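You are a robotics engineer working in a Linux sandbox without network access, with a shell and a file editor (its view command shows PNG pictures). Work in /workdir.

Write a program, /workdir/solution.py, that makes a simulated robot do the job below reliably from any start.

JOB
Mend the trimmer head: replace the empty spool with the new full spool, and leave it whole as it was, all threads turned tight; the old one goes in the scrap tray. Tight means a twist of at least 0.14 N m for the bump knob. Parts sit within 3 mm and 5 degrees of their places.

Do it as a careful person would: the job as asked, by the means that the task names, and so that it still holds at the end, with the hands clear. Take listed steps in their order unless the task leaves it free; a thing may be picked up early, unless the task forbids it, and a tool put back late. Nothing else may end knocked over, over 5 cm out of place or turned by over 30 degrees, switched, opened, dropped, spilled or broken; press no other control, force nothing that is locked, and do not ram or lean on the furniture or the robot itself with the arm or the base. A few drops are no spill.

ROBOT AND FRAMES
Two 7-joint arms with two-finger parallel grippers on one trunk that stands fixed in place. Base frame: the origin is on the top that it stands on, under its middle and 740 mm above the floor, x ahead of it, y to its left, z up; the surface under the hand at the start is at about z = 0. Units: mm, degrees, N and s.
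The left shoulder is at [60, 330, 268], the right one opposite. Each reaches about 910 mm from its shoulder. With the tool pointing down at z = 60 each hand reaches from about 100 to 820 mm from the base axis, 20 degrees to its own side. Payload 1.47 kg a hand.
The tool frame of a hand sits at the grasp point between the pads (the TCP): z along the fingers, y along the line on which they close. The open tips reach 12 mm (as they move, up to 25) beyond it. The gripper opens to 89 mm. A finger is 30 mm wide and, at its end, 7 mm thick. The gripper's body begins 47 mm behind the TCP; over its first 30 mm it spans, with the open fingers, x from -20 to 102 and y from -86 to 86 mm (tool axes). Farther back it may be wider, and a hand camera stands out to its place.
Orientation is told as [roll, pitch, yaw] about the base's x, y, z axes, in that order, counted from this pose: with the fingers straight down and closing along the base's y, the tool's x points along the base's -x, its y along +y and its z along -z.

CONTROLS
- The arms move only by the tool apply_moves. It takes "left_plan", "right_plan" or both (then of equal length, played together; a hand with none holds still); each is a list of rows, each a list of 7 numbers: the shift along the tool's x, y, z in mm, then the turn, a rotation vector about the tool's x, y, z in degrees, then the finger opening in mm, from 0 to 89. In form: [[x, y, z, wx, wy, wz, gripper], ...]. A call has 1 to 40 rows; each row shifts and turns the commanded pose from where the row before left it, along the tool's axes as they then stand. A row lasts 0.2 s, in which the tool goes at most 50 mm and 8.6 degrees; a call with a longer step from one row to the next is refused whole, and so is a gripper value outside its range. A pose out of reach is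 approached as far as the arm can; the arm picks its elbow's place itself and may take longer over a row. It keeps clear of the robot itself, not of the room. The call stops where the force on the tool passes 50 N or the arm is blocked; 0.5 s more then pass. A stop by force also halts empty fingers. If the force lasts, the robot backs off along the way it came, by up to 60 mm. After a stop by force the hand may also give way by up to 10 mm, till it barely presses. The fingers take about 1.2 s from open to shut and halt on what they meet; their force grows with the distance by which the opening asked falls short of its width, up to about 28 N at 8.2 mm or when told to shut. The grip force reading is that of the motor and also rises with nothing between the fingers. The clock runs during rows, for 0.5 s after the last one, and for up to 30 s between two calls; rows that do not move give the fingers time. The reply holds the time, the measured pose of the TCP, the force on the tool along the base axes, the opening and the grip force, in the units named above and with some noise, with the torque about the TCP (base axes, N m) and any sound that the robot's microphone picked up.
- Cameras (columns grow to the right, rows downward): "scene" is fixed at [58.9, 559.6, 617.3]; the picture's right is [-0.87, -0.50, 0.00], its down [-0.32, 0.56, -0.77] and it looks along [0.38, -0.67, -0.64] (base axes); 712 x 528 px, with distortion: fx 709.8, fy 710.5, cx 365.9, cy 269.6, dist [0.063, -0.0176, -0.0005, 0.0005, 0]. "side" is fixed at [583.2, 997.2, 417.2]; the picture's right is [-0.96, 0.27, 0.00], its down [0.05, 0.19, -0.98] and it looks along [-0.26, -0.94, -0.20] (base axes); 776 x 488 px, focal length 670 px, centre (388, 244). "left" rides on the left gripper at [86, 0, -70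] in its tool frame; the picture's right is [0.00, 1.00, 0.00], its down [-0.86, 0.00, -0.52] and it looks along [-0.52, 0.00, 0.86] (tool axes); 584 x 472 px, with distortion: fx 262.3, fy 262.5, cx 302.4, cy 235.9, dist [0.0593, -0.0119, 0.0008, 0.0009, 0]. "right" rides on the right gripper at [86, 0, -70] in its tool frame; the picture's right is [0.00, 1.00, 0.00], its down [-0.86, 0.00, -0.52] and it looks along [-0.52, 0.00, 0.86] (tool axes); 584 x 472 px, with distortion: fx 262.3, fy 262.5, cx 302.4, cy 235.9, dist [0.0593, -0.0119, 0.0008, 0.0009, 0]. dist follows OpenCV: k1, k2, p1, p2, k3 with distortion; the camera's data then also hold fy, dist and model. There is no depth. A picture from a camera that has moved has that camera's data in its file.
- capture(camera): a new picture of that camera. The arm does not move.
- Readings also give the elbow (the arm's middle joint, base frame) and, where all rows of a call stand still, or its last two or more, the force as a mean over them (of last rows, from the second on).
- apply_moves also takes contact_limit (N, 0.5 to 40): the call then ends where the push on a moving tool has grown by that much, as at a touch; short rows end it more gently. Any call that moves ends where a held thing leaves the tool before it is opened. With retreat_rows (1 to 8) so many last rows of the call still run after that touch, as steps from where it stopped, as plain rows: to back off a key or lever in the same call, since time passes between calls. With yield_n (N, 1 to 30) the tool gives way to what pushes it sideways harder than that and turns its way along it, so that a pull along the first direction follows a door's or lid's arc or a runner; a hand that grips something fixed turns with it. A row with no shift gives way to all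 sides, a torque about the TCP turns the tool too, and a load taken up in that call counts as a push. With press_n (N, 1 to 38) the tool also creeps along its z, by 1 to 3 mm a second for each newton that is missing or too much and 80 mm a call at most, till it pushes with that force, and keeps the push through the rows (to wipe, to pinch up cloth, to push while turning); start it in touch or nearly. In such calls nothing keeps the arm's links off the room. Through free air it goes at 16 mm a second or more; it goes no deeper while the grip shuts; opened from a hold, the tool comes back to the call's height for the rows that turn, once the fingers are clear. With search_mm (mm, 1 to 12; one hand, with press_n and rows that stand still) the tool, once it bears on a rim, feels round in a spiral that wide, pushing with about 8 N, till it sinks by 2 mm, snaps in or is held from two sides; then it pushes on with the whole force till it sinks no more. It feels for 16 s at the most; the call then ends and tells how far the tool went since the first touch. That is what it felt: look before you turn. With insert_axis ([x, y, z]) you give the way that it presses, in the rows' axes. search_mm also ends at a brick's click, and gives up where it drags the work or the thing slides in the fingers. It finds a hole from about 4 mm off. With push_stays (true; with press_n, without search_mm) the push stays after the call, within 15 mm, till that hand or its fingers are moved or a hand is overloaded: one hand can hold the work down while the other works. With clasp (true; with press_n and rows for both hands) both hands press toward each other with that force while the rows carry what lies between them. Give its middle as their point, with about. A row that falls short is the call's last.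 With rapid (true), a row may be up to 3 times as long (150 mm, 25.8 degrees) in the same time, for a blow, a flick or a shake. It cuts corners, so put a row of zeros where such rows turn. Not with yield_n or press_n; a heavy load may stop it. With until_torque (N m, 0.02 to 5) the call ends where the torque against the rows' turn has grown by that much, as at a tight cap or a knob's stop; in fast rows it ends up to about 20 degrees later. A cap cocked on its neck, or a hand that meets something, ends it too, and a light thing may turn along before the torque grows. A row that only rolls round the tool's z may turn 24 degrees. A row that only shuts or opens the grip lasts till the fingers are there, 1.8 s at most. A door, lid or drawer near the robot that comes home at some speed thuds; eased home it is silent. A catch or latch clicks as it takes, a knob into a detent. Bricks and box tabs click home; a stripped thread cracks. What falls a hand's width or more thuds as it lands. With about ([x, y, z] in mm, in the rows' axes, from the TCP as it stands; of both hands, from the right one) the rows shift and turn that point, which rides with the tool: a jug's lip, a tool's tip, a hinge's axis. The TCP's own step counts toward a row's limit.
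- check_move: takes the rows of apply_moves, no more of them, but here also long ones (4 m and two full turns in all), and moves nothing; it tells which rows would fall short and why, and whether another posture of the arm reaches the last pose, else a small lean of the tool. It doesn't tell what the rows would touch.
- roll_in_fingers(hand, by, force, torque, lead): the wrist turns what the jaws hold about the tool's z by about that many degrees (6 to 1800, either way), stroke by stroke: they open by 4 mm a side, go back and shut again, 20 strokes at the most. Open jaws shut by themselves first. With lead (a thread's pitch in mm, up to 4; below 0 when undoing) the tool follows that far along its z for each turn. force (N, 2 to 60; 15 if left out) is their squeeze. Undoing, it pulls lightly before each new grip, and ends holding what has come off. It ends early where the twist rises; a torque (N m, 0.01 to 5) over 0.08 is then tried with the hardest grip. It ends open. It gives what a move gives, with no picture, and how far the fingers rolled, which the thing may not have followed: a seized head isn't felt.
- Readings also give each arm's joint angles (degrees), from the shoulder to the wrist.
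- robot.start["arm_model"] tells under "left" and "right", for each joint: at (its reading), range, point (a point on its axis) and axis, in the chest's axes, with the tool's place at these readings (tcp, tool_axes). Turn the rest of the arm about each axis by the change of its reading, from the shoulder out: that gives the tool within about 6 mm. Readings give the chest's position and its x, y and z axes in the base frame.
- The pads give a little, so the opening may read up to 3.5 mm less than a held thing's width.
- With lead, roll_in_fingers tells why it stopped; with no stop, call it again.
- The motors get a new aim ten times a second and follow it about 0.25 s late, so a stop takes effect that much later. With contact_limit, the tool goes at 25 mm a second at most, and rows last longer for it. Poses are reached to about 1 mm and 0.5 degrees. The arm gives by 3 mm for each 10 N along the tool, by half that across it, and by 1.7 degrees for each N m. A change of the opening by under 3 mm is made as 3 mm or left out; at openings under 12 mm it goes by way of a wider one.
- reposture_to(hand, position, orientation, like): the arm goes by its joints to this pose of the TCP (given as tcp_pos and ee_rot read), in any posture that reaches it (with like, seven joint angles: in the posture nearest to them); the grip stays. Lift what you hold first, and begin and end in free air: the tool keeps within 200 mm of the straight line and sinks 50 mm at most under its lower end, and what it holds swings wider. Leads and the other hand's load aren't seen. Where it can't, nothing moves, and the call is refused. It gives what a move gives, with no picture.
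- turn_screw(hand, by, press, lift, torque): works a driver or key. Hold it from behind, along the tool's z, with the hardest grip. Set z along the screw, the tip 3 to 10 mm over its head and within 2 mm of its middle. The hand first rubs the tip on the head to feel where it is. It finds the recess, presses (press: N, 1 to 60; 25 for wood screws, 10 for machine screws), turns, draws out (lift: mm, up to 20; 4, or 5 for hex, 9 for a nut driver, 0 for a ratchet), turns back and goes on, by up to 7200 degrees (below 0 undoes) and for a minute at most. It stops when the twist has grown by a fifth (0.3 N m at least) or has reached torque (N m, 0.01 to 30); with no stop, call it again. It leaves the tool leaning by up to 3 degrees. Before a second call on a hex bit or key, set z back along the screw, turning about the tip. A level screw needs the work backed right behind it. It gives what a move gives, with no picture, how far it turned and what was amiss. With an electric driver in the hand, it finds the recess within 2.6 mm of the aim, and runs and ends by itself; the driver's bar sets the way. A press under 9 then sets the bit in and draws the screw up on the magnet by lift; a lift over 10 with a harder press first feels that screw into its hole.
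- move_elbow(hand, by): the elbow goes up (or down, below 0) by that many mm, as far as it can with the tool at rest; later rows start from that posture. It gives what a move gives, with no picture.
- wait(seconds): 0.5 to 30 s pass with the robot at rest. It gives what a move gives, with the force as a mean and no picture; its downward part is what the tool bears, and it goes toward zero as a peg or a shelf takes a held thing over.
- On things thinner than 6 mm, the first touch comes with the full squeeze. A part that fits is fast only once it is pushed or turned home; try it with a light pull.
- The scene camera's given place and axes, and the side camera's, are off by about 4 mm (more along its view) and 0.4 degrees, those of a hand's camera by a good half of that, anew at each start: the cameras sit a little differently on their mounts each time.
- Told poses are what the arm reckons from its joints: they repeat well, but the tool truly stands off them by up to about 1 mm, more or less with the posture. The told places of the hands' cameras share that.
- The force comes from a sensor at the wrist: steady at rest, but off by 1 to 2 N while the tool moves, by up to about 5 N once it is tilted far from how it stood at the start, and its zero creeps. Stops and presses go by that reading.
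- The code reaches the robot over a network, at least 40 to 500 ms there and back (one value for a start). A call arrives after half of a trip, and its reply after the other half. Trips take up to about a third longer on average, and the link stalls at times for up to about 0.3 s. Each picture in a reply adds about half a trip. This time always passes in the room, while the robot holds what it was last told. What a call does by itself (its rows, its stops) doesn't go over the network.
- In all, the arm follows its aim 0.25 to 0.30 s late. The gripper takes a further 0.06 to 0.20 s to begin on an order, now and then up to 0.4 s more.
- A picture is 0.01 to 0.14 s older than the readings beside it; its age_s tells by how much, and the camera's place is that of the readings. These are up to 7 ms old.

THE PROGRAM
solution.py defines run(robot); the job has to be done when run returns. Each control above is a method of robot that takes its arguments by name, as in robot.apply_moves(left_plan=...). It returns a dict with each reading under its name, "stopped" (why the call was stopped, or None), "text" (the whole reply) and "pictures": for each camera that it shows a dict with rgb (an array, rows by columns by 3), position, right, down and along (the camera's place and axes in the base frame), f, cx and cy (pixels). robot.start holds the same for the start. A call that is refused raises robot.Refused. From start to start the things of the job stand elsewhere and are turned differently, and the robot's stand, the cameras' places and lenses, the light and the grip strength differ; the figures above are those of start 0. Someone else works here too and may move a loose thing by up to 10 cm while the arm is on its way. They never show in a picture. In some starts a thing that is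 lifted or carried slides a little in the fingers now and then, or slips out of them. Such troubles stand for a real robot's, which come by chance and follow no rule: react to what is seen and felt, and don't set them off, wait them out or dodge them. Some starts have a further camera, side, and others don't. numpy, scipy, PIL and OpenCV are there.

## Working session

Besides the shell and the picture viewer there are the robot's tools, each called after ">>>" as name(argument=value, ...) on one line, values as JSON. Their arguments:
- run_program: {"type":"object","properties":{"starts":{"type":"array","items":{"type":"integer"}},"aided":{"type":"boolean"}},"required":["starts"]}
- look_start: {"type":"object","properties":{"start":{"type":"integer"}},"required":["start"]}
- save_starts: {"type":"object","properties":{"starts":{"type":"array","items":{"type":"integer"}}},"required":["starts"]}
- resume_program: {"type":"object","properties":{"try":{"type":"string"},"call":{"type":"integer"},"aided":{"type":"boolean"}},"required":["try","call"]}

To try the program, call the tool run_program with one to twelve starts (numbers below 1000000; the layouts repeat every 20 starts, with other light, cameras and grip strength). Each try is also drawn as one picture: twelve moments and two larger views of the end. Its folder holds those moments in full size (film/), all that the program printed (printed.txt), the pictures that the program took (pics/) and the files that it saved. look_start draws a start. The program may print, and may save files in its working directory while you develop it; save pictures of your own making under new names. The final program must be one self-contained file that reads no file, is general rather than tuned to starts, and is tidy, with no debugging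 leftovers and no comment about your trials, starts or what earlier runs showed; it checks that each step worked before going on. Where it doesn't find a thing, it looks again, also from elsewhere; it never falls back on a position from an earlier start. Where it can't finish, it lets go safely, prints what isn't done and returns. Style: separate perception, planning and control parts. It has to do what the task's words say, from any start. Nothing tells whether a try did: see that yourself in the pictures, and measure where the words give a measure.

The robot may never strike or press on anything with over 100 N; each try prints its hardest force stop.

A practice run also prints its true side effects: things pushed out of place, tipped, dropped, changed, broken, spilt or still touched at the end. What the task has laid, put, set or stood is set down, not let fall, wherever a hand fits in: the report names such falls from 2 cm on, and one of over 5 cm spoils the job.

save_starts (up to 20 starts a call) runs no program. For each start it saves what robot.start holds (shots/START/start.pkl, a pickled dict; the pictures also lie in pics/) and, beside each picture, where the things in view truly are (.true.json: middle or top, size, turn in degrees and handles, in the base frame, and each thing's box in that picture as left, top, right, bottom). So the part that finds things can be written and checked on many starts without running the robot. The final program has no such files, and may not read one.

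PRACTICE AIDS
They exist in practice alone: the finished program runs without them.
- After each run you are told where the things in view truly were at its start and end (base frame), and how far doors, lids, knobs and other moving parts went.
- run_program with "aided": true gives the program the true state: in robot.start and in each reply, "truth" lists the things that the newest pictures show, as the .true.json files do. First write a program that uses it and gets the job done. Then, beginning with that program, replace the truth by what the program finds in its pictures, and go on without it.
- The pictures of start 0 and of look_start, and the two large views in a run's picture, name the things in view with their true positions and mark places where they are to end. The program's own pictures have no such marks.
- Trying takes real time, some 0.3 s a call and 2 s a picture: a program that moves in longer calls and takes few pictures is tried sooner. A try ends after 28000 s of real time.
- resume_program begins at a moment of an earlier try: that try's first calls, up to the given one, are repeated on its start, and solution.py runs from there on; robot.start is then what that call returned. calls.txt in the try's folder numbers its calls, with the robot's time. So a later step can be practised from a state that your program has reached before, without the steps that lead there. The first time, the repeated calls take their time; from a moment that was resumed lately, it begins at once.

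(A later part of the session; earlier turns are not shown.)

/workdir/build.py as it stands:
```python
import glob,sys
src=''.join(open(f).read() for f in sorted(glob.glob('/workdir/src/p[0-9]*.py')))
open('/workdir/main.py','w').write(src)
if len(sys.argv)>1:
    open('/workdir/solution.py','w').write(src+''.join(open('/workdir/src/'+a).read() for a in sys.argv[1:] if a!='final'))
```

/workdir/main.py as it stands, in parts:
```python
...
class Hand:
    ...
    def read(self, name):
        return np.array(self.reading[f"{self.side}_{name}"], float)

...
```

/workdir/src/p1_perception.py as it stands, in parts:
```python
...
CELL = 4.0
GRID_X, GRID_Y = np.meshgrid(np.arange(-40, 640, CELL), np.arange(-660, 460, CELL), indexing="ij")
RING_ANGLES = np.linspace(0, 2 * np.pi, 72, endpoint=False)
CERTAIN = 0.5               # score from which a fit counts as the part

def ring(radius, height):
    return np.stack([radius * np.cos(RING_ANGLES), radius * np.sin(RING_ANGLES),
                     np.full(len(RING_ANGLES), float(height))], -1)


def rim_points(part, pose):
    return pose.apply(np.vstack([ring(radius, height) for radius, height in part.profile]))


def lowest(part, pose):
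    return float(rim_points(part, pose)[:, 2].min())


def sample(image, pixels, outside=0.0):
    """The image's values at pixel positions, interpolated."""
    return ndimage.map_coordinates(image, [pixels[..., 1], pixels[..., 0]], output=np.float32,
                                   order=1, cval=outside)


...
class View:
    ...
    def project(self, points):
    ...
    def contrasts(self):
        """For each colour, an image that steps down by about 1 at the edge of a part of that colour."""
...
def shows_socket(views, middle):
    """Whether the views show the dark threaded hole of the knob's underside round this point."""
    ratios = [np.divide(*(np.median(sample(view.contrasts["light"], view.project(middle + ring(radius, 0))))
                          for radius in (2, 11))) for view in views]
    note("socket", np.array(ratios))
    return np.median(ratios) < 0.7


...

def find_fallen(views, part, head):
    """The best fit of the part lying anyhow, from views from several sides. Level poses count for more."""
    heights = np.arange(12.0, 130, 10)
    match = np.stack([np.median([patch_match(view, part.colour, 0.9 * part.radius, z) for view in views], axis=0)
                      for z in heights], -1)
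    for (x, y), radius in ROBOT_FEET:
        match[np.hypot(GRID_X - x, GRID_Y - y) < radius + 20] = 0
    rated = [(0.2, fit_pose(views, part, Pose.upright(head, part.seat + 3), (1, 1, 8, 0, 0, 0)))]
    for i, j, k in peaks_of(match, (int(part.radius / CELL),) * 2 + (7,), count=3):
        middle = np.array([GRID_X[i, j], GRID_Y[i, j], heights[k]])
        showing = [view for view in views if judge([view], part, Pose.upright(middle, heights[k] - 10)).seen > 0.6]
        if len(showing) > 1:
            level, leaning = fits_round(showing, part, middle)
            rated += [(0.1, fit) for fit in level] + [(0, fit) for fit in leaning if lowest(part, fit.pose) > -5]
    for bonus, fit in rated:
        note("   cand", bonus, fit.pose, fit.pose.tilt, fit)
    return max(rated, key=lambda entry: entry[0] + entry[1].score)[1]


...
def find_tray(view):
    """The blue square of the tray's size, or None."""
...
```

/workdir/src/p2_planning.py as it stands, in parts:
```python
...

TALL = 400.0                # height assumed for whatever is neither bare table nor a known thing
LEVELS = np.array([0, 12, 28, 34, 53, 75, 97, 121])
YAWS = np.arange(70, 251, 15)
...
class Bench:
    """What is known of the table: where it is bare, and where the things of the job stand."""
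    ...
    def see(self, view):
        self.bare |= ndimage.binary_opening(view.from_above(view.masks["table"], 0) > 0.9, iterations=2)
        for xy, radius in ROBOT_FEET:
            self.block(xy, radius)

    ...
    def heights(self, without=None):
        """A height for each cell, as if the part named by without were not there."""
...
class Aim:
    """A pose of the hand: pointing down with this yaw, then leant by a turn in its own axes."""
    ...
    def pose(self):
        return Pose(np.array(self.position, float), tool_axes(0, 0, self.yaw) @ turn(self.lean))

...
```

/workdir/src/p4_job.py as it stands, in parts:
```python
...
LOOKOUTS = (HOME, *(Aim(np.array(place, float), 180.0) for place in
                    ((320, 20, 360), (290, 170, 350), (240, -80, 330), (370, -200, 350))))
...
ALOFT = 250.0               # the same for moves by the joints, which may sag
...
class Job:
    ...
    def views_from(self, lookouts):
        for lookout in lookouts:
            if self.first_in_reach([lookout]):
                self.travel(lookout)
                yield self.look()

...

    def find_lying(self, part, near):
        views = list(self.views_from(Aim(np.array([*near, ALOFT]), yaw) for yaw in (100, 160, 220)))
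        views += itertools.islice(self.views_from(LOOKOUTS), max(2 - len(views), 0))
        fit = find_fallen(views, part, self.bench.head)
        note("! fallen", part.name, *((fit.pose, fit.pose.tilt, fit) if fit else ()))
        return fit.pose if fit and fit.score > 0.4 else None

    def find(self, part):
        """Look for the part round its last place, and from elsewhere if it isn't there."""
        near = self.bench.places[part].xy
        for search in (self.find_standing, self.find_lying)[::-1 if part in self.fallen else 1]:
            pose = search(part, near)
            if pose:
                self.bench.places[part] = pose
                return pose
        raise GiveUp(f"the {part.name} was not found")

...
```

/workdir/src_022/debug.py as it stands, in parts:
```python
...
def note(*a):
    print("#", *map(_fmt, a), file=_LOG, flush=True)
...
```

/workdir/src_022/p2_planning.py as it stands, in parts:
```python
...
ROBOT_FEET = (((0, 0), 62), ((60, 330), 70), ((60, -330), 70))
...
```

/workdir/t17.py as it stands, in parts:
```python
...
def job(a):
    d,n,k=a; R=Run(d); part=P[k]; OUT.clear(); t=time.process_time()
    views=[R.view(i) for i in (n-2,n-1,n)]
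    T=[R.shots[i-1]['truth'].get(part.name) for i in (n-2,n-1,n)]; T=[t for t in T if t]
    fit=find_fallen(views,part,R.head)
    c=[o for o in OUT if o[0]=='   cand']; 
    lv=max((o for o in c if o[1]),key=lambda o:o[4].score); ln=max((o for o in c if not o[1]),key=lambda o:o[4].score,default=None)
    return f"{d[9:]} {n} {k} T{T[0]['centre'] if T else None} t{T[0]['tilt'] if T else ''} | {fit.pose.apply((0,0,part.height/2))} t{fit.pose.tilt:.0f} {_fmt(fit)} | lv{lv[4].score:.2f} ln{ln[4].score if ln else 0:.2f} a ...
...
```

View /workdir/v/a.png

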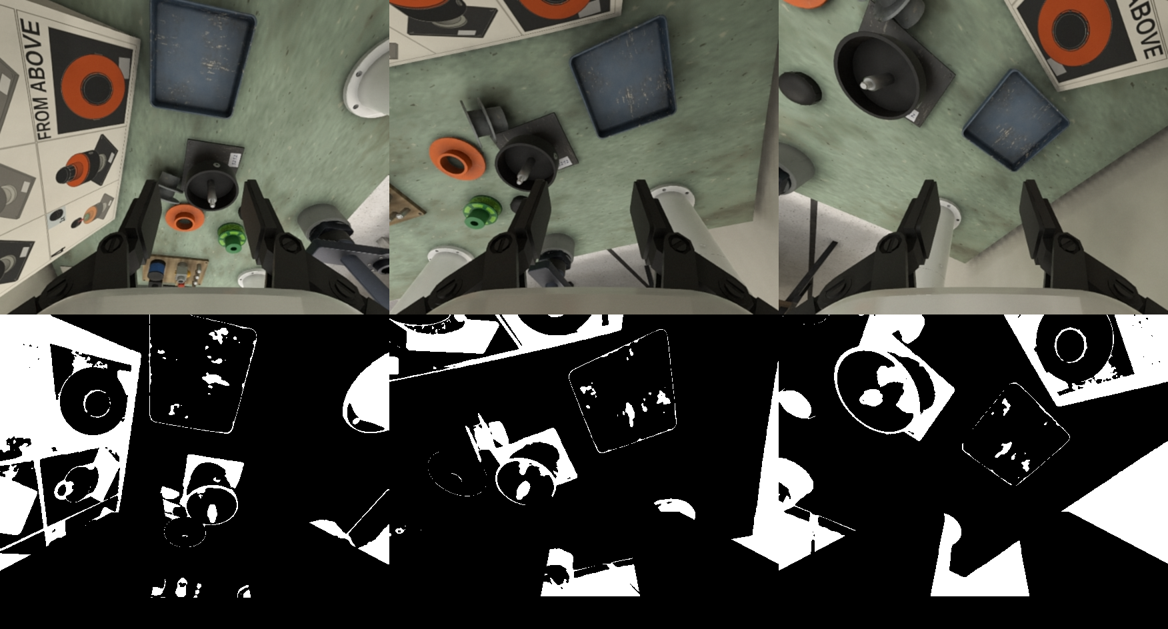

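```bash
cd /workdir && python3 - <<'EOF'
def sub(f, old, new):
    s=open(f).read(); assert s.count(old)==1, (f, s.count(old), old[:60]); open(f,'w').write(s.replace(old,new))
f='src/p1_perception.py'
sub(f,'''def find_fallen(views, part, head):
    """The best fit of the part lying anyhow, from views from several sides. Level poses count for more."""
''','''def find_fallen(views, part, head, ground):
    """The best fit of the part lying anyhow, from views from several sides. Level poses count for more.

    ground holds the height of what the part could lie on, for each cell.
    """
''')
sub(f,'''    for (x, y), radius in ROBOT_FEET:
        match[np.hypot(GRID_X - x, GRID_Y - y) < radius + 20] = 0
''','''    known = ground < TALL
    highest = ndimage.maximum_filter(ground * known, int(2 * part.radius / CELL)) + part.radius + 6
    match = (match - 0.3 * ~known[..., None]) * (heights < highest[..., None])
''')
sub(f,'''    ratios = [np.divide(*(np.median(sample(view.contrasts["light"], view.project(middle + ring(radius, 0))))
                          for radius in (2, 11))) for view in views]
    note("socket", np.array(ratios))
    return np.median(ratios) < 0.7
''','''    hole, face = (np.median([sample(view.contrasts["light"], view.project(middle + ring(radius, 0)))
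                             for view in views]) for radius in (2, 11))
    note("socket", hole / max(face, 1e-6))
    return hole < 0.7 * face
''')
sub(f,'''CERTAIN = 0.5 ''','''TALL = 400.0                # height assumed for whatever is neither bare table nor a known thing
CERTAIN = 0.5 ''')
sub('src/p2_planning.py','TALL = 400.0                # height assumed for whatever is neither bare table nor a known thing\n','')
J='src/p4_job.py'
s=open(J).read()
a=s.index('    def find_lying('); b=s.index('    def find(self')
s=s[:a]+'''    def find_lying(self, part, near):
        """Look from three sides, first round the given place and then round others."""
        for centre in (near, self.bench.head, *(lookout.position[:2] for lookout in LOOKOUTS)):
            views = list(self.views_from(Aim(np.array([*centre, ALOFT]), yaw) for yaw in (100, 160, 220)))
            if len(views) > 1:
                fit = find_fallen(views, part, self.bench.head, self.bench.heights(without=part))
                note("! fallen", part.name, fit.pose, fit.pose.tilt, fit)
                if fit.score > CERTAIN and fit.seen > 0.8:
                    return fit.pose
        return None

'''+s[b:]
open(J,'w').write(s)
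sub('t17.py','fit=find_fallen(views,part,R.head)','''b=Bench(); b.head=R.head
    for i in range(1,n+1): b.see(R.view(i))
    b.tray=next(filter(None,(find_tray(R.view(i)) for i in (1,2,3))),None); t=time.process_time()
    fit=find_fallen(views,part,R.head,b.heights())''')
EOF
python3 build.py;  python3 t17.py 022 | cut -c1-130 | grep -E "empty|t[1-9]"
```

```text
60 22 empty T[308.0, -99.0, 70.0] t0 | [308.4 -98.6  71. ] t0 o0.71 f0.91 s1.00 | lv0.64 ln0.52 ax0.64 [] 5s
62 8 bump T[249.0, 116.0, 12.0] t180 | [250.3 115.6  11.5] t180 o0.91 f0.99 s1.00 | lv0.90 ln0.91 ax0.00 [0.27, 0.27, 1.01] 4s
62 14 spool T[145.0, 10.0, 42.0] t47 | [145.5  10.8  42.2] t48 o0.91 f1.00 s1.00 | lv0.07 ln0.91 ax0.00 [] 2s
64 8 bump T[120.0, 115.0, 12.0] t180 | [120.6 115.3  11.5] t180 o0.98 f0.90 s1.00 | lv0.88 ln0.89 ax0.00 [0.2, 0.93, 0.86] 5s
66 8 bump T[257.0, 45.0, 12.0] t180 | [257.6  44.8  11.5] t180 o0.68 f0.98 s1.00 | lv0.66 ln0.70 ax0.00 [0.28, 1.06, 1.0] 5s
67 17 empty T[367.0, -358.0, 30.0] t0 | [ 366.5 -358.7   29.4] t0 o0.86 f0.91 s1.00 | lv0.78 ln0.79 ax0.05 [] 4s
67 25 full T[311.0, -33.0, 32.0] t10 | [310.9 -33.2  30.9] t10 o0.98 f1.00 s1.00 | lv0.48 ln0.98 ax0.00 [] 2s
67 33 spool T[318.0, 59.0, 13.0] t180 | [317.   58.6  13. ] t180 o1.00 f0.99 s1.00 | lv0.99 ln0.99 ax0.00 [] 4s
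68 8 bump T[393.0, 128.0, 12.0] t180 | [393.  127.9  15.5] t180 o0.89 f0.97 s1.00 | lv0.87 ln0.91 ax0.00 [0.28, 0.28, 1.02] 4s
68 22 empty T[318.0, -248.0, 30.0] t0 | [ 317.5 -247.9   29.4] t0 o0.74 f0.94 s1.00 | lv0.69 ln0.71 ax0.09 [] 5s
68 30 full T[261.0, 181.0, 38.0] t23 | [262.  180.9  38.5] t23 o0.90 f1.00 s1.00 | lv0.41 ln0.90 ax0.00 [] 4s
71 26 empty T[397.0, -65.0, 32.0] t126 | [ 101.1 -330.    25.4] t180 o0.52 f0.98 s0.77 | lv0.51 ln0.48 ax0.03 [] 4s
79 22 empty T[364.0, -250.0, 30.0] t0 | [ 363.5 -249.5   29.4] t0 o0.81 f0.93 s1.00 | lv0.76 ln0.77 ax0.06 [] 4s
```

```bash
cd /workdir && python3 - <<'EOF'
def sub(f, old, new):
    s=open(f).read(); assert s.count(old)==1, (f, s.count(old), old[:60]); open(f,'w').write(s.replace(old,new))
f='src/p1_perception.py'
sub(f,'''[(0, fit) for fit in leaning if lowest(part, fit.pose) > -5]
    for bonus, fit in rated:
''','''[(0, fit) for fit in leaning]
    rated = [(bonus, fit) for bonus, fit in rated if is_possible(part, fit.pose)]
    for bonus, fit in rated:
''')
sub(f,'''def lowest(part, pose):
    return float(rim_points(part, pose)[:, 2].min())
''','''def is_possible(part, pose):
    """Whether the part would be neither in the table nor in the robot."""
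    return rim_points(part, pose)[:, 2].min() > -5 and all(np.linalg.norm(pose.xy - xy) > r for xy, r in ROBOT_FEET)
''')
EOF
grep -n "lowest" src/*.py; python3 build.py debug.py;  python3 t17.py 022 | cut -c1-130 | grep -E "empty"; python3 -m pyflakes solution.py 2>&1 | head
```

```text
60 22 empty T[308.0, -99.0, 70.0] t0 | [308.4 -98.6  71. ] t0 o0.71 f0.91 s1.00 | lv0.64 ln0.52 ax0.64 [] 5s
67 17 empty T[367.0, -358.0, 30.0] t0 | [ 366.5 -358.7   29.4] t0 o0.86 f0.91 s1.00 | lv0.78 ln0.79 ax0.05 [] 4s
68 22 empty T[318.0, -248.0, 30.0] t0 | [ 317.5 -247.9   29.4] t0 o0.74 f0.94 s1.00 | lv0.69 ln0.71 ax0.09 [] 4s
71 26 empty T[397.0, -65.0, 32.0] t126 | [ 302.1 -101.4   71.6] t0 o0.13 f0.25 s0.97 | lv0.13 ln0.21 ax0.03 [] 4s
79 22 empty T[364.0, -250.0, 30.0] t0 | [ 363.5 -249.5   29.4] t0 o0.81 f0.93 s1.00 | lv0.76 ln0.77 ax0.06 [] 4s
python3.13: No module named pyflakes
```

>>> run_program(starts=[100,101,102,103,104,105,106,107,108,109,110,111], aided=false)

```text
start 100: the program ran to its end; ended at 526 s after 293 calls; force stops 0; side effects: none; picture: runs/023_start100/film.png
truly, at the start (base frame, mm): full spool middle [361.0, 102.0, 26.0], turned -158.0 degrees; spool cover middle [308.0, -100.0, 81.0], turned -90.0 degrees; bump knob middle [308.0, -100.0, 108.0], turned -90.0 degrees; scrap top [368.0, -300.0, 4.0], turned -90.0 degrees; trimmer head leaflet middle [604.0, -84.0, 133.0], turned -88.0 degrees; scrap tray middle [368.0, -300.0, 16.0], turned -90.0 degrees; carburetor middle [322.0, 279.0, 32.0], turned -90.0 degrees; air filter pod middle [404.0, 285.0, 28.0], turned -90.0 degrees; cap nut middle [272.0, 271.0, 20.0], turned -90.0 degrees; plug cap middle [320.0, 327.0, 30.0], turned -90.0 degrees; cap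 nut middle [272.0, 307.0, 20.0], turned -90.0 degrees; reed block middle [404.0, 367.0, 28.0], turned -90.0 degrees; small spark plug middle [320.0, 371.0, 39.0], turned -90.0 degrees; cap nut middle [272.0, 343.0, 20.0], turned -90.0 degrees
truly, at the end (base frame, mm): full spool middle [309.0, -100.0, 70.0], turned -158.0 degrees; spool cover middle [308.0, -100.0, 81.0], turned -90.0 degrees; bump knob middle [308.0, -100.0, 108.0], turned 84.0 degrees; empty spool middle [368.0, -293.0, 30.0], turned -130.0 degrees; scrap top [368.0, -300.0, 4.0], turned -90.0 degrees; trimmer head leaflet middle [604.0, -84.0, 133.0], turned -88.0 degrees; scrap tray middle [368.0, -300.0, 16.0], turned -90.0 degrees; small spark plug middle [320.0, 371.0, 39.0], turned -90.0 degrees; reed block middle [404.0, 367.0, 28.0], turned -90.0 degrees; finned head middle [443.0, 485.0, 12.0], turned 0.0 degrees; cap nut middle [272.0, 379.0, 20.0], turned -90.0 degrees; plug cap middle [320.0, 327.0, 30.0], turned -90.0 degrees; cap nut middle [272.0, 343.0, 20.0], turned -90.0 degrees; engine leaflet middle [616.0, 560.0, 133.0], turned -90.0 degrees; carburetor middle [322.0, 279.0, 32.0], turned -90.0 degrees; cap nut middle [272.0, 307.0, 20.0], turned -90.0 degrees
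The spool is changed and the knob is tight.

start 101: the program ran to its end; ended at 467 s after 296 calls; force stops 0; side effects: none; picture: runs/023_start101/film.png
truly, at the start (base frame, mm): full spool middle [210.0, 136.0, 26.0], turned -15.0 degrees; spool cover middle [258.0, -50.0, 81.0], turned -90.0 degrees; bump knob middle [258.0, -50.0, 108.0], turned -90.0 degrees; scrap top [318.0, -250.0, 4.0], turned -90.0 degrees; trimmer head leaflet middle [538.0, -92.0, 133.0], turned -81.0 degrees; scrap tray middle [318.0, -250.0, 16.0], turned -90.0 degrees; air filter pod middle [354.0, 335.0, 28.0], turned -90.0 degrees; carburetor middle [272.0, 329.0, 32.0], turned -90.0 degrees; cap nut middle [222.0, 321.0, 20.0], turned -90.0 degrees
truly, at the end (base frame, mm): full spool middle [259.0, -50.0, 70.0], turned -9.0 degrees; spool cover middle [258.0, -50.0, 81.0], turned -87.0 degrees; bump knob middle [258.0, -50.0, 108.0], turned 84.0 degrees; empty spool middle [319.0, -244.0, 30.0], turned -130.0 degrees; scrap top [318.0, -250.0, 4.0], turned -90.0 degrees; trimmer head leaflet middle [538.0, -92.0, 133.0], turned -81.0 degrees; small spark plug middle [270.0, 421.0, 39.0], turned -90.0 degrees; scrap tray middle [318.0, -250.0, 16.0], turned -90.0 degrees; reed block middle [354.0, 417.0, 28.0], turned -90.0 degrees; finned head middle [393.0, 535.0, 12.0], turned 0.0 degrees; plug cap middle [270.0, 377.0, 30.0], turned -90.0 degrees; engine leaflet middle [567.0, 610.0, 133.0], turned -90.0 degrees; cap nut middle [222.0, 429.0, 20.0], turned -90.0 degrees; cap nut middle [222.0, 393.0, 20.0], turned -90.0 degrees; air filter pod middle [354.0, 335.0, 28.0], turned -90.0 degrees; carburetor middle [272.0, 329.0, 32.0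], turned -90.0 degrees
The spool is changed and the knob is tight.

start 102: the program ran to its end; ended at 215 s after 150 calls; force stops 0; side effects: none; picture: runs/023_start102/film.png
truly, at the start (base frame, mm): full spool middle [169.0, 30.0, 26.0], turned 129.0 degrees; spool cover middle [208.0, -150.0, 81.0], turned -90.0 degrees; bump knob middle [208.0, -150.0, 108.0], turned -90.0 degrees; scrap top [268.0, -350.0, 4.0], turned -90.0 degrees; trimmer head leaflet middle [412.0, -28.0, 133.0], turned -85.0 degrees; scrap tray middle [268.0, -350.0, 16.0], turned -90.0 degrees
truly, at the end (base frame, mm): full spool middle [169.0, 30.0, 26.0], turned 129.0 degrees; spool cover middle [88.0, 140.0, 13.0], turned -75.0 degrees; bump knob middle [216.0, 109.0, 12.0], turned -80.0 degrees; empty spool middle [208.0, -150.0, 70.0], turned -90.0 degrees; scrap top [268.0, -350.0, 4.0], turned -90.0 degrees; cap nut middle [172.0, 221.0, 20.0], turned -90.0 degrees; cap nut middle [172.0, 257.0, 20.0], turned -90.0 degrees; carburetor middle [222.0, 229.0, 32.0], turned -90.0 degrees; cap nut middle [172.0, 293.0, 20.0], turned -90.0 degrees; plug cap middle [220.0, 277.0, 30.0], turned -90.0 degrees; cap nut middle [172.0, 329.0, 20.0], turned -90.0 degrees; small spark plug middle [220.0, 321.0, 39.0], turned -90.0 degrees; air filter pod middle [304.0, 235.0, 28.0], turned -90.0 degrees; reed block middle [304.0, 317.0, 28.0], turned -90.0 degrees; engine leaflet middle [517.0, 510.0, 133.0], turned -90.0 degrees; trimmer head leaflet middle [412.0, -28.0, 133.0], turned -85.0 degrees
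Stopped: the spool cover was not found. Not done: take off the cover; scrap the empty spool; put in the full spool; snap on the cover; screw the knob tight.

start 103: the program ran to its end; ended at 553 s after 294 calls; force stops 0; side effects: none; picture: runs/023_start103/film.png
truly, at the start (base frame, mm): full spool middle [179.0, 184.0, 26.0], turned 63.0 degrees; spool cover middle [258.0, -50.0, 81.0], turned -90.0 degrees; bump knob middle [258.0, -50.0, 108.0], turned -90.0 degrees; scrap top [318.0, -250.0, 4.0], turned -90.0 degrees; trimmer head leaflet middle [516.0, -128.0, 133.0], turned -88.0 degrees; scrap tray middle [318.0, -250.0, 16.0], turned -90.0 degrees; air filter pod middle [354.0, 335.0, 28.0], turned -90.0 degrees; carburetor middle [272.0, 329.0, 32.0], turned -90.0 degrees; cap nut middle [222.0, 321.0, 20.0], turned -90.0 degrees
truly, at the end (base frame, mm): full spool middle [259.0, -50.0, 70.0], turned 62.0 degrees; spool cover middle [258.0, -50.0, 81.0], turned -91.0 degrees; bump knob middle [258.0, -50.0, 108.0], turned 129.0 degrees; empty spool middle [318.0, -247.0, 30.0], turned -130.0 degrees; scrap top [318.0, -250.0, 4.0], turned -90.0 degrees; trimmer head leaflet middle [516.0, -128.0, 133.0], turned -88.0 degrees; small spark plug middle [270.0, 421.0, 39.0], turned -90.0 degrees; scrap tray middle [318.0, -250.0, 16.0], turned -90.0 degrees; reed block middle [354.0, 417.0, 28.0], turned -90.0 degrees; finned head middle [393.0, 535.0, 12.0], turned 0.0 degrees; plug cap middle [270.0, 377.0, 30.0], turned -90.0 degrees; engine leaflet middle [566.0, 610.0, 133.0], turned -90.0 degrees; cap nut middle [222.0, 429.0, 20.0], turned -90.0 degrees; cap nut middle [222.0, 393.0, 20.0], turned -90.0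 degrees; air filter pod middle [354.0, 335.0, 28.0], turned -90.0 degrees; carburetor middle [272.0, 329.0, 32.0], turned -90.0 degrees
The spool is changed and the knob is tight.

start 104: the program ran to its end; ended at 591 s after 295 calls; force stops 0; side effects: none; picture: runs/023_start104/film.png
truly, at the start (base frame, mm): full spool middle [294.0, 171.0, 26.0], turned 153.0 degrees; spool cover middle [208.0, -50.0, 81.0], turned -90.0 degrees; bump knob middle [208.0, -50.0, 108.0], turned -90.0 degrees; scrap top [268.0, -250.0, 4.0], turned -90.0 degrees; trimmer head leaflet middle [482.0, -124.0, 133.0], turned -87.0 degrees; scrap tray middle [268.0, -250.0, 16.0], turned -90.0 degrees; air filter pod middle [304.0, 335.0, 28.0], turned -90.0 degrees; carburetor middle [222.0, 329.0, 32.0], turned -90.0 degrees
truly, at the end (base frame, mm): full spool middle [208.0, -49.0, 70.0], turned 153.0 degrees; spool cover middle [208.0, -50.0, 81.0], turned -90.0 degrees; bump knob middle [208.0, -50.0, 108.0], turned 144.0 degrees; empty spool middle [278.0, -241.0, 30.0], turned -130.0 degrees; scrap top [268.0, -250.0, 4.0], turned -90.0 degrees; trimmer head leaflet middle [482.0, -124.0, 133.0], turned -87.0 degrees; engine leaflet middle [516.0, 610.0, 133.0], turned -90.0 degrees; scrap tray middle [268.0, -250.0, 16.0], turned -90.0 degrees; reed block middle [304.0, 417.0, 28.0], turned -90.0 degrees; finned head middle [343.0, 535.0, 12.0], turned 0.0 degrees; small spark plug middle [220.0, 421.0, 39.0], turned -90.0 degrees; plug cap middle [220.0, 377.0, 30.0], turned -90.0 degrees; air filter pod middle [304.0, 335.0, 28.0], turned -90.0 degrees; cap nut middle [172.0, 429.0, 20.0], turned -90.0 degrees; carburetor middle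 [222.0, 329.0, 32.0], turned -90.0 degrees; cap nut middle [172.0, 393.0, 20.0], turned -90.0 degrees
The spool is changed and the knob is tight.

start 105: the program ran to its end; ended at 502 s after 294 calls; force stops 0; side effects: none; picture: runs/023_start105/film.png
truly, at the start (base frame, mm): full spool middle [353.0, 65.0, 26.0], turned -46.0 degrees; spool cover middle [308.0, -100.0, 81.0], turned -90.0 degrees; bump knob middle [308.0, -100.0, 108.0], turned -90.0 degrees; scrap top [368.0, -300.0, 4.0], turned -90.0 degrees; trimmer head leaflet middle [586.0, -49.0, 133.0], turned -96.0 degrees; scrap tray middle [368.0, -300.0, 16.0], turned -90.0 degrees; air filter pod middle [404.0, 285.0, 28.0], turned -90.0 degrees; carburetor middle [322.0, 279.0, 32.0], turned -90.0 degrees
truly, at the end (base frame, mm): full spool middle [308.0, -99.0, 70.0], turned -1.0 degrees; spool cover middle [308.0, -100.0, 81.0], turned -90.0 degrees; bump knob middle [308.0, -100.0, 108.0], turned 84.0 degrees; empty spool middle [372.0, -290.0, 30.0], turned -130.0 degrees; scrap top [368.0, -300.0, 4.0], turned -90.0 degrees; trimmer head leaflet middle [586.0, -49.0, 133.0], turned -96.0 degrees; scrap tray middle [368.0, -300.0, 16.0], turned -90.0 degrees; small spark plug middle [320.0, 371.0, 39.0], turned -90.0 degrees; reed block middle [404.0, 367.0, 28.0], turned -90.0 degrees; cap nut middle [272.0, 379.0, 20.0], turned -90.0 degrees; plug cap middle [320.0, 327.0, 30.0], turned -90.0 degrees; cap nut middle [272.0, 343.0, 20.0], turned -90.0 degrees; engine leaflet middle [617.0, 560.0, 133.0], turned -90.0 degrees; carburetor middle [322.0, 279.0, 32.0], turned -90.0 degrees; cap nut middle [272.0, 307.0, 20.0], turned -90.0 degrees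; air filter pod middle [404.0, 285.0, 28.0], turned -90.0 degrees
The spool is changed and the knob is tight.

start 106: the program ran to its end; ended at 500 s after 297 calls; force stops 0; side effects: none; picture: runs/023_start106/film.png
truly, at the start (base frame, mm): full spool middle [182.0, 93.0, 26.0], turned -142.0 degrees; spool cover middle [258.0, -50.0, 81.0], turned -90.0 degrees; bump knob middle [258.0, -50.0, 108.0], turned -90.0 degrees; scrap top [318.0, -250.0, 4.0], turned -90.0 degrees; trimmer head leaflet middle [540.0, -156.0, 133.0], turned -94.0 degrees; scrap tray middle [318.0, -250.0, 16.0], turned -90.0 degrees; air filter pod middle [354.0, 335.0, 28.0], turned -90.0 degrees; carburetor middle [272.0, 329.0, 32.0], turned -90.0 degrees; cap nut middle [222.0, 321.0, 20.0], turned -90.0 degrees; plug cap middle [270.0, 377.0, 30.0], turned -90.0 degrees; cap nut middle [222.0, 357.0, 20.0], turned -90.0 degrees; reed block middle [354.0, 417.0, 28.0], turned -90.0 degrees; small spark plug middle [270.0, 421.0, 39.0], turned -90.0 degrees; cap nut middle [222.0, 393.0, 20.0], turned -90.0 degrees
truly, at the end (base frame, mm): full spool middle [258.0, -50.0, 70.0], turned -142.0 degrees; spool cover middle [258.0, -50.0, 81.0], turned -91.0 degrees; bump knob middle [258.0, -50.0, 108.0], turned 55.0 degrees; empty spool middle [320.0, -241.0, 30.0], turned -130.0 degrees; scrap top [318.0, -250.0, 4.0], turned -90.0 degrees; small spark plug middle [270.0, 421.0, 39.0], turned -90.0 degrees; scrap tray middle [318.0, -250.0, 16.0], turned -90.0 degrees; trimmer head leaflet middle [540.0, -156.0, 133.0], turned -94.0 degrees; reed block middle [354.0, 417.0, 28.0], turned -90.0 degrees; finned head middle [393.0, 535.0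, 12.0], turned 0.0 degrees; plug cap middle [270.0, 377.0, 30.0], turned -90.0 degrees; engine leaflet middle [567.0, 610.0, 133.0], turned -90.0 degrees; cap nut middle [222.0, 429.0, 20.0], turned -90.0 degrees; cylinder barrel middle [393.0, 675.0, 27.0], turned 180.0 degrees; cap nut middle [222.0, 393.0, 20.0], turned -90.0 degrees; air filter pod middle [354.0, 335.0, 28.0], turned -90.0 degrees
The spool is changed and the knob is tight.

start 107: the program ran to its end; ended at 479 s after 292 calls; force stops 0; side effects: none; picture: runs/023_start107/film.png
truly, at the start (base frame, mm): full spool middle [291.0, 81.0, 26.0], turned 169.0 degrees; spool cover middle [308.0, -150.0, 81.0], turned -90.0 degrees; bump knob middle [308.0, -150.0, 108.0], turned -90.0 degrees; scrap top [368.0, -350.0, 4.0], turned -90.0 degrees; trimmer head leaflet middle [609.0, -234.0, 133.0], turned -95.0 degrees; air filter pod middle [404.0, 235.0, 28.0], turned -90.0 degrees; carburetor middle [322.0, 229.0, 32.0], turned -90.0 degrees; scrap tray middle [368.0, -350.0, 16.0], turned -90.0 degrees; cap nut middle [272.0, 221.0, 20.0], turned -90.0 degrees; plug cap middle [320.0, 277.0, 30.0], turned -90.0 degrees; reed block middle [404.0, 317.0, 28.0], turned -90.0 degrees; cap nut middle [272.0, 257.0, 20.0], turned -90.0 degrees
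truly, at the end (base frame, mm): full spool middle [309.0, -150.0, 70.0], turned 169.0 degrees; spool cover middle [308.0, -150.0, 81.0], turned -90.0 degrees; bump knob middle [308.0, -150.0, 108.0], turned 83.0 degrees; empty spool middle [365.0, -352.0, 30.0], turned -131.0 degrees; scrap top [368.0, -350.0, 4.0], turned -90.0 degrees; scrap tray middle [368.0, -350.0, 16.0], turned -90.0 degrees; trimmer head leaflet middle [609.0, -234.0, 133.0], turned -95.0 degrees; small spark plug middle [320.0, 321.0, 39.0], turned -90.0 degrees; finned head middle [443.0, 435.0, 12.0], turned 0.0 degrees; engine leaflet middle [617.0, 510.0, 133.0], turned -90.0 degrees; reed block middle [404.0, 317.0, 28.0], turned -90.0 degrees; cap nut middle [272.0, 329.0, 20.0], turned -90.0 degrees; plug cap middle [320.0, 277.0, 30.0], turned -90.0 degrees; cap nut middle [272.0, 293.0, 20.0], turned -90.0 degrees
The spool is changed and the knob is tight.

start 108: the program ran to its end; ended at 471 s after 297 calls; force stops 0; side effects: none; picture: runs/023_start108/film.png
truly, at the start (base frame, mm): full spool middle [293.0, 113.0, 26.0], turned -43.0 degrees; spool cover middle [258.0, -50.0, 81.0], turned -90.0 degrees; bump knob middle [258.0, -50.0, 108.0], turned -90.0 degrees; scrap top [318.0, -250.0, 4.0], turned -90.0 degrees; scrap tray middle [318.0, -250.0, 16.0], turned -90.0 degrees; trimmer head leaflet middle [536.0, -160.0, 133.0], turned -84.0 degrees; air filter pod middle [354.0, 335.0, 28.0], turned -90.0 degrees; carburetor middle [272.0, 329.0, 32.0], turned -90.0 degrees; cap nut middle [222.0, 321.0, 20.0], turned -90.0 degrees; plug cap middle [270.0, 377.0, 30.0], turned -90.0 degrees; cap nut middle [222.0, 357.0, 20.0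], turned -90.0 degrees; reed block middle [354.0, 417.0, 28.0], turned -90.0 degrees; small spark plug middle [270.0, 421.0, 39.0], turned -90.0 degrees; cap nut middle [222.0, 393.0, 20.0], turned -90.0 degrees
truly, at the end (base frame, mm): full spool middle [258.0, -50.0, 70.0], turned -43.0 degrees; spool cover middle [258.0, -50.0, 81.0], turned -90.0 degrees; bump knob middle [258.0, -50.0, 108.0], turned 129.0 degrees; empty spool middle [321.0, -244.0, 30.0], turned -130.0 degrees; scrap top [318.0, -250.0, 4.0], turned -90.0 degrees; small spark plug middle [270.0, 421.0, 39.0], turned -90.0 degrees; trimmer head leaflet middle [536.0, -160.0, 133.0], turned -84.0 degrees; scrap tray middle [318.0, -250.0, 16.0], turned -90.0 degrees; reed block middle [354.0, 417.0, 28.0], turned -90.0 degrees; finned head middle [393.0, 535.0, 12.0], turned 0.0 degrees; plug cap middle [270.0, 377.0, 30.0], turned -90.0 degrees; engine leaflet middle [566.0, 610.0, 133.0], turned -90.0 degrees; cap nut middle [222.0, 429.0, 20.0], turned -90.0 degrees; cap nut middle [222.0, 393.0, 20.0], turned -90.0 degrees; air filter pod middle [354.0, 335.0, 28.0], turned -90.0 degrees; carburetor middle [272.0, 329.0, 32.0], turned -90.0 degrees
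The spool is changed and the knob is tight.

start 109: the program ran to its end; ended at 463 s after 293 calls; force stops 0; side effects: none; picture: runs/023_start109/film.png
truly, at the start (base frame, mm): full spool middle [166.0, 28.0, 26.0], turned 117.0 degrees; spool cover middle [308.0, -50.0, 81.0], turned -90.0 degrees; bump knob middle [308.0, -50.0, 108.0], turned -90.0 degrees; scrap top [368.0, -250.0, 4.0], turned -90.0 degrees; scrap tray middle [368.0, -250.0, 16.0], turned -90.0 degrees; trimmer head leaflet middle [566.0, -142.0, 133.0], turned -86.0 degrees
truly, at the end (base frame, mm): full spool middle [309.0, -50.0, 70.0], turned 115.0 degrees; spool cover middle [308.0, -50.0, 81.0], turned -90.0 degrees; bump knob middle [308.0, -50.0, 108.0], turned 129.0 degrees; empty spool middle [370.0, -244.0, 30.0], turned -130.0 degrees; scrap top [368.0, -250.0, 4.0], turned -90.0 degrees; trimmer head leaflet middle [566.0, -142.0, 133.0], turned -86.0 degrees; small spark plug middle [320.0, 421.0, 39.0], turned -90.0 degrees; scrap tray middle [368.0, -250.0, 16.0], turned -90.0 degrees; reed block middle [404.0, 417.0, 28.0], turned -90.0 degrees; cap nut middle [272.0, 429.0, 20.0], turned -90.0 degrees; plug cap middle [320.0, 377.0, 30.0], turned -90.0 degrees; cap nut middle [272.0, 393.0, 20.0], turned -90.0 degrees; finned head middle [443.0, 535.0, 12.0], turned 0.0 degrees; carburetor middle [322.0, 329.0, 32.0], turned -90.0 degrees; cap nut middle [272.0, 357.0, 20.0], turned -90.0 degrees; air filter pod middle [404.0, 335.0, 28.0], turned -90.0 degrees
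The spool is changed and the knob is tight.

start 110: the program ran to its end; ended at 459 s after 304 calls; force stops 0; side effects: none; picture: runs/023_start110/film.png
truly, at the start (base frame, mm): full spool middle [272.0, 94.0, 26.0], turned 152.0 degrees; spool cover middle [308.0, -50.0, 81.0], turned -90.0 degrees; bump knob middle [308.0, -50.0, 108.0], turned -90.0 degrees; scrap top [368.0, -250.0, 4.0], turned -90.0 degrees; trimmer head leaflet middle [603.0, -101.0, 133.0], turned -84.0 degrees; scrap tray middle [368.0, -250.0, 16.0], turned -90.0 degrees; air filter pod middle [404.0, 335.0, 28.0], turned -90.0 degrees; carburetor middle [322.0, 329.0, 32.0], turned -90.0 degrees
truly, at the end (base frame, mm): full spool middle [308.0, -50.0, 70.0], turned 152.0 degrees; spool cover middle [308.0, -50.0, 81.0], turned -91.0 degrees; bump knob middle [308.0, -50.0, 108.0], turned 129.0 degrees; empty spool middle [366.0, -245.0, 30.0], turned -134.0 degrees; scrap top [368.0, -250.0, 4.0], turned -90.0 degrees; small spark plug middle [320.0, 421.0, 39.0], turned -90.0 degrees; trimmer head leaflet middle [603.0, -101.0, 133.0], turned -84.0 degrees; scrap tray middle [368.0, -250.0, 16.0], turned -90.0 degrees; reed block middle [404.0, 417.0, 28.0], turned -90.0 degrees; cap nut middle [272.0, 429.0, 20.0], turned -90.0 degrees; plug cap middle [320.0, 377.0, 30.0], turned -90.0 degrees; cap nut middle [272.0, 393.0, 20.0], turned -90.0 degrees; finned head middle [443.0, 535.0, 12.0], turned 0.0 degrees; carburetor middle [322.0, 329.0, 32.0], turned -90.0 degrees; cap nut middle [272.0, 357.0, 20.0], turned -90.0 degrees; air filter pod middle [404.0, 335.0, 28.0], turned -90.0 degrees
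The spool is changed and the knob is tight.

start 111: the program ran to its end; ended at 483 s after 302 calls; force stops 0; side effects: none; picture: runs/023_start111/film.png
truly, at the start (base frame, mm): full spool middle [207.0, 102.0, 26.0], turned -137.0 degrees; spool cover middle [308.0, -100.0, 81.0], turned -90.0 degrees; bump knob middle [308.0, -100.0, 108.0], turned -90.0 degrees; scrap top [368.0, -300.0, 4.0], turned -90.0 degrees; trimmer head leaflet middle [587.0, -129.0, 133.0], turned -100.0 degrees; scrap tray middle [368.0, -300.0, 16.0], turned -90.0 degrees; air filter pod middle [404.0, 285.0, 28.0], turned -90.0 degrees; carburetor middle [322.0, 279.0, 32.0], turned -90.0 degrees
truly, at the end (base frame, mm): full spool middle [309.0, -100.0, 70.0], turned -136.0 degrees; spool cover middle [308.0, -100.0, 81.0], turned -89.0 degrees; bump knob middle [308.0, -100.0, 108.0], turned -6.0 degrees; empty spool middle [374.0, -302.0, 30.0], turned -130.0 degrees; scrap top [368.0, -300.0, 4.0], turned -90.0 degrees; trimmer head leaflet middle [587.0, -129.0, 133.0], turned -100.0 degrees; scrap tray middle [368.0, -300.0, 16.0], turned -90.0 degrees; small spark plug middle [320.0, 371.0, 39.0], turned -90.0 degrees; cylinder barrel middle [443.0, 625.0, 27.0], turned -180.0 degrees; reed block middle [404.0, 367.0, 28.0], turned -90.0 degrees; finned head middle [443.0, 485.0, 12.0], turned 0.0 degrees; cap nut middle [272.0, 379.0, 20.0], turned -90.0 degrees; plug cap middle [320.0, 327.0, 30.0], turned -90.0 degrees; cap nut middle [272.0, 343.0, 20.0], turned -90.0 degrees; engine leaflet middle [616.0, 560.0, 133.0], turned -90.0 degrees; carburetor middle [322.0, 279.0, 32.0], turned -90.0 degrees
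The spool is changed and the knob is tight.
```

```bash
cd /workdir && grep -n -A60 "STEP take off the cover" runs/023_start102/log.txt | grep -v "cand" | cut -c1-200 | tail -48; for s in 106 111 110; do grep -E "^# (twist|turns|seen bump|above|cover touch|! )" runs/023_start$s/log.txt | tr '\n' ' '; echo; done
```

```text
120:# STEP take off the cover
121-107 apply t182.1 r1 [215.6, 108.9, 179.2] [0.1, 0.0, 159.8] F[0.3, 0.1, 0.4] Tz-0.01 w70.4 ey-236  
122-108 apply t184.0 r6 [206.7, -149.2, 180.2] [-0.3, 0.0, 159.9] F[0.4, 0.0, 0.2] Tz-0.01 w70.4 ey-365  
123-109 apply t184.9 r1 [207.3, -150.4, 143.9] [0.2, 0.1, 159.9] F[0.7, 0.4, 0.4] Tz-0.02 w70.4 ey-359  
124-110 apply t185.8 r1 [208.2, -149.6, 144.2] [0.0, 0.1, 159.9] F[0.4, 0.6, 0.5] Tz-0.01 w70.4 ey-359  
125-111 apply t188.3 r9 [208.1, -149.8, 101.3] [0.1, 0.1, 160.0] F[0.6, 0.1, 0.8] Tz0.0 w70.4 ey-352 {'contact_limit': 5.0} 
126-112 apply t190.3 r1 [208.0, -150.1, 101.5] [0.1, 0.1, 160.0] F[0.1, -0.1, 0.7] Tz0.0 w53.6 ey-352  
127-113 apply t192.4 r7 [208.5, -149.5, 113.5] [0.1, 0.2, 160.0] F[0.3, -0.1, -0.3] Tz-0.02 w53.6 ey-355 {'contact_limit': 20} ['heard: pop']
128-114 apply t194.1 r5 [208.3, -149.6, 180.3] [0.1, 0.1, 159.9] F[-0.1, -0.1, 0.1] Tz-0.01 w53.6 ey-362  
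129-115 check every row is in reach
130-116 apply t197.1 r11 [87.7, 140.5, 179.3] [-0.1, 0.3, 175.1] F[0.3, -0.2, -0.2] Tz-0.01 w53.6 ey-246  
131-117 captu pic8 
132-# held spool cover [-0.6  0.1 33.3] ax[0.1 0. ] o0.95 f1.00 s0.81 [-0.5  0.1 33.3] ax[-0.1  0. ] o0.95 f1.00 s0.81
133-# hold spool cover [-0.4  0.  33.5] ax[0.1 0. ] was [-0.4 -0.  33.5] ax[0.1 0. ]
134-# free 259 1
135-118 apply t203.7 r28 [88.1, 139.6, 39.0] [0.0, 0.3, 175.1] F[0.2, -0.1, -0.2] Tz0.0 w53.6 ey-183 {'contact_limit': 5.0} 
136-119 apply t205.8 r10 [88.1, 139.9, 33.2] [0.0, 0.3, 175.1] F[0.1, 0.5, 0.5] Tz0.0 w53.6 ey-180 {'contact_limit': 3.5} ["stopped in row 7 (right hand): the force on the tool changed by as much as w
137-120 apply t207.1 r1 [88.1, 139.9, 33.2] [0.0, 0.3, 175.1] F[0.1, 0.2, 0.2] Tz0.0 w70.7 ey-180  
138-121 apply t208.7 r5 [89.5, 139.4, 170.1] [-0.1, 0.2, 175.1] F[0.0, 0.0, 0.2] Tz-0.01 w70.7 ey-249  ['right hand out of reach, approached as far as the arm can: row 5 (row 5: the arm would meet the
139-122 check right hand would fall short: row 1 (row 1: the arm would meet the other arm; short by 10.0 mm and 0.0 degrees; another posture of the arm reaches the last pose)
140-123 check right hand would fall short: row 1 (row 1: the arm would meet the other arm; short by 10.0 mm and 0.0 degrees; another posture of the arm reaches the last pose)
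141-124 check right hand would fall short: row 1 (row 1: the arm would meet the other arm; short by 10.0 mm and 0.0 degrees; another posture of the arm reaches the last pose)
142-125 check right hand would fall short: row 1 (row 1: the arm would meet the other arm; short by 10.0 mm and 0.0 degrees; another posture of the arm reaches the last pose)
143-126 check right hand would fall short: row 1 (row 1: the arm would meet the other arm; short by 10.0 mm and 0.0 degrees; another posture of the arm reaches the last pose)
144-127 check right hand would fall short: row 1 (row 1: the arm would meet the other arm; short by 10.0 mm and 0.0 degrees; another posture of the arm reaches the last pose)
145-128 check right hand would fall short: row 1 (row 1: the arm would meet the other arm; short by 10.0 mm and 0.0 degrees; another posture of the arm reaches the last pose)
146-129 check right hand would fall short: row 1, 2, 3 (row 1: the arm would meet the other arm; short by 10.0 mm and 0.0 degrees; another posture of the arm reaches the last
147-130 check right hand would fall short: row 1, 2, 3, 4, 5, 6, 7 (row 1: the arm would meet the other arm; short by 10.0 mm and 0.0 degrees; no clear posture reaches the la
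148-131 check right hand would fall short: row 1 (row 1: the arm would meet the other arm; short by 10.0 mm and 0.0 degrees; another posture of the arm reaches the last pose)
149-132 check right hand would fall short: row 1 (row 1: the arm would meet the other arm; short by 10.0 mm and 0.0 degrees; another posture of the arm reaches the last pose)
150-133 check right hand would fall short: row 1 (row 1: the arm would meet the other arm; short by 10.0 mm and 0.0 degrees; another posture of the arm reaches the last pose)
151-134 check right hand would fall short: row 1 (row 1: the arm would meet the other arm; short by 10.0 mm and 0.0 degrees; another posture of the arm reaches the last pose)
152-135 check right hand would fall short: row 1 (row 1: the arm would meet the other arm; short by 10.0 mm and 0.0 degrees; another posture of the arm reaches the last pose)
153-136 check right hand would fall short: row 1 (row 1: the arm would meet the other arm; short by 10.0 mm and 0.0 degrees; another posture of the arm reaches the last pose)
154-137 check right hand would fall short: row 1 (row 1: the arm would meet the other arm; short by 10.0 mm and 0.0 degrees; another posture of the arm reaches the last pose)
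155-138 check right hand would fall short: row 1 (row 1: the arm would meet the other arm; short by 10.0 mm and 0.0 degrees; another posture of the arm reaches the last pose)
156-139 check right hand would fall short: row 1 (row 1: the arm would meet the other arm; short by 10.0 mm and 0.0 degrees; another posture of the arm reaches the last pose)
157-140 check right hand would fall short: row 1 (row 1: the arm would meet the other arm; short by 10.0 mm and 0.0 degrees; another posture of the arm reaches the last pose)
158-141 check right hand would fall short: row 1 (row 1: the arm would meet the other arm; short by 10.0 mm and 0.0 degrees; another posture of the arm reaches the last pose)
159-142 check right hand would fall short: row 1 (row 1: the arm would meet the other arm; short by 10.0 mm and 0.0 degrees; another posture of the arm reaches the last pose)
160-143 check right hand would fall short: row 1 (row 1: the arm would meet the other arm; short by 10.0 mm and 0.0 degrees; another posture of the arm reaches the last pose)
161-144 check right hand would fall short: row 1 (row 1: the arm would meet the other arm; short by 10.0 mm and 0.0 degrees; another posture of the arm reaches the last pose)
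162-145 check right hand would fall short: row 1 (row 1: the arm would meet the other arm; short by 10.0 mm and 0.0 degrees; another posture of the arm reaches the last pose)
163-146 check right hand would fall short: row 1 (row 1: the arm would meet the other arm; short by 10.0 mm and 0.0 degrees; another posture of the arm reaches the last pose)
164-147 check right hand would fall short: row 1 (row 1: the arm would meet the other arm; short by 10.0 mm and 0.0 degrees; another posture of the arm reaches the last pose)
165-148 check right hand would fall short: row 1 (row 1: the arm would meet the other arm; short by 10.0 mm and 0.0 degrees; another posture of the arm reaches the last pose)
166-149 apply t213.8 r1 [89.5, 138.4, 168.7] [0.2, 0.1, 174.9] F[1.5, -2.3, -2.0] Tz-0.11 w88.1 ey-248  
167-150 apply t214.5 r6 [89.6, 138.5, 168.5] [0.2, 0.0, 174.8] F[1.4, -0.8, -0.7] Tz-0.07 w88.4 ey-248  ['right hand out of reach, approached as far as the arm can: row 1 (row 1: the arm would meet th
# above 0.00 # above 1.60 # cover touch 2.20 # above 3.71 # above -0.89 # twist 0.53 69.00 # turns 5.95 6.50 # seen bump knob [257.7 -49.7  95.5] ax[0. 0.] o0.65 f0.83 s1.00 
# above 0.50 # above -0.10 # cover touch 2.10 # above -0.10 # twist 0.79 69.70 # turns 5.96 6.50 # seen bump knob [ 307.7 -100.4   95.9] ax[0. 0.] o0.65 f0.82 s1.00 
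# above 0.10 # above 1.20 # cover touch 1.60 # above 3.50 # above -0.30 # twist 0.40 70.00 # turns 5.95 6.50 # seen bump knob [307.4 -49.6  95.4] ax[0. 0.] o0.69 f0.82 s1.00 
```

```bash
cd /workdir && sed -n '138p' runs/023_start102/log.txt | cut -c150-500; head -3 runs/023_start102/log.txt | cut -c1-200; tail -5 runs/023_start102/calls.txt | cut -c1-200; ls runs/023_start102/film
```

```text
e arm can: row 5 (row 5: the arm would meet the other arm; short by 10.0 mm and 0.0 degrees)']
# STEP find the things
1 apply t3.6 r14 [329.0, 520.7, 400.7] [-0.2, 0.0, 70.0] F[0.0, -0.2, -0.1] Tz0.0 w88.7 ey361  
2 repos t7.2 r0 [289.7, -180.0, 380.4] [-0.1, 0.2, 179.9] F[0.5, -0.1, 0.3] Tz0.0 w88.7 ey-208 {'position': [290.0, -180.0, 380.0]} 
146 212.2 s check_move
147 212.3 s check_move
148 212.5 s check_move
149 213.8 s apply_moves
150 214.5 s apply_moves
00_0s.png
01_19s.png
02_33s.png
03_49s.png
04_67s.png
05_85s.png
06_97s.png
07_115s.png
08_136s.png
09_165s.png
10_184s.png
11_215s.png
```

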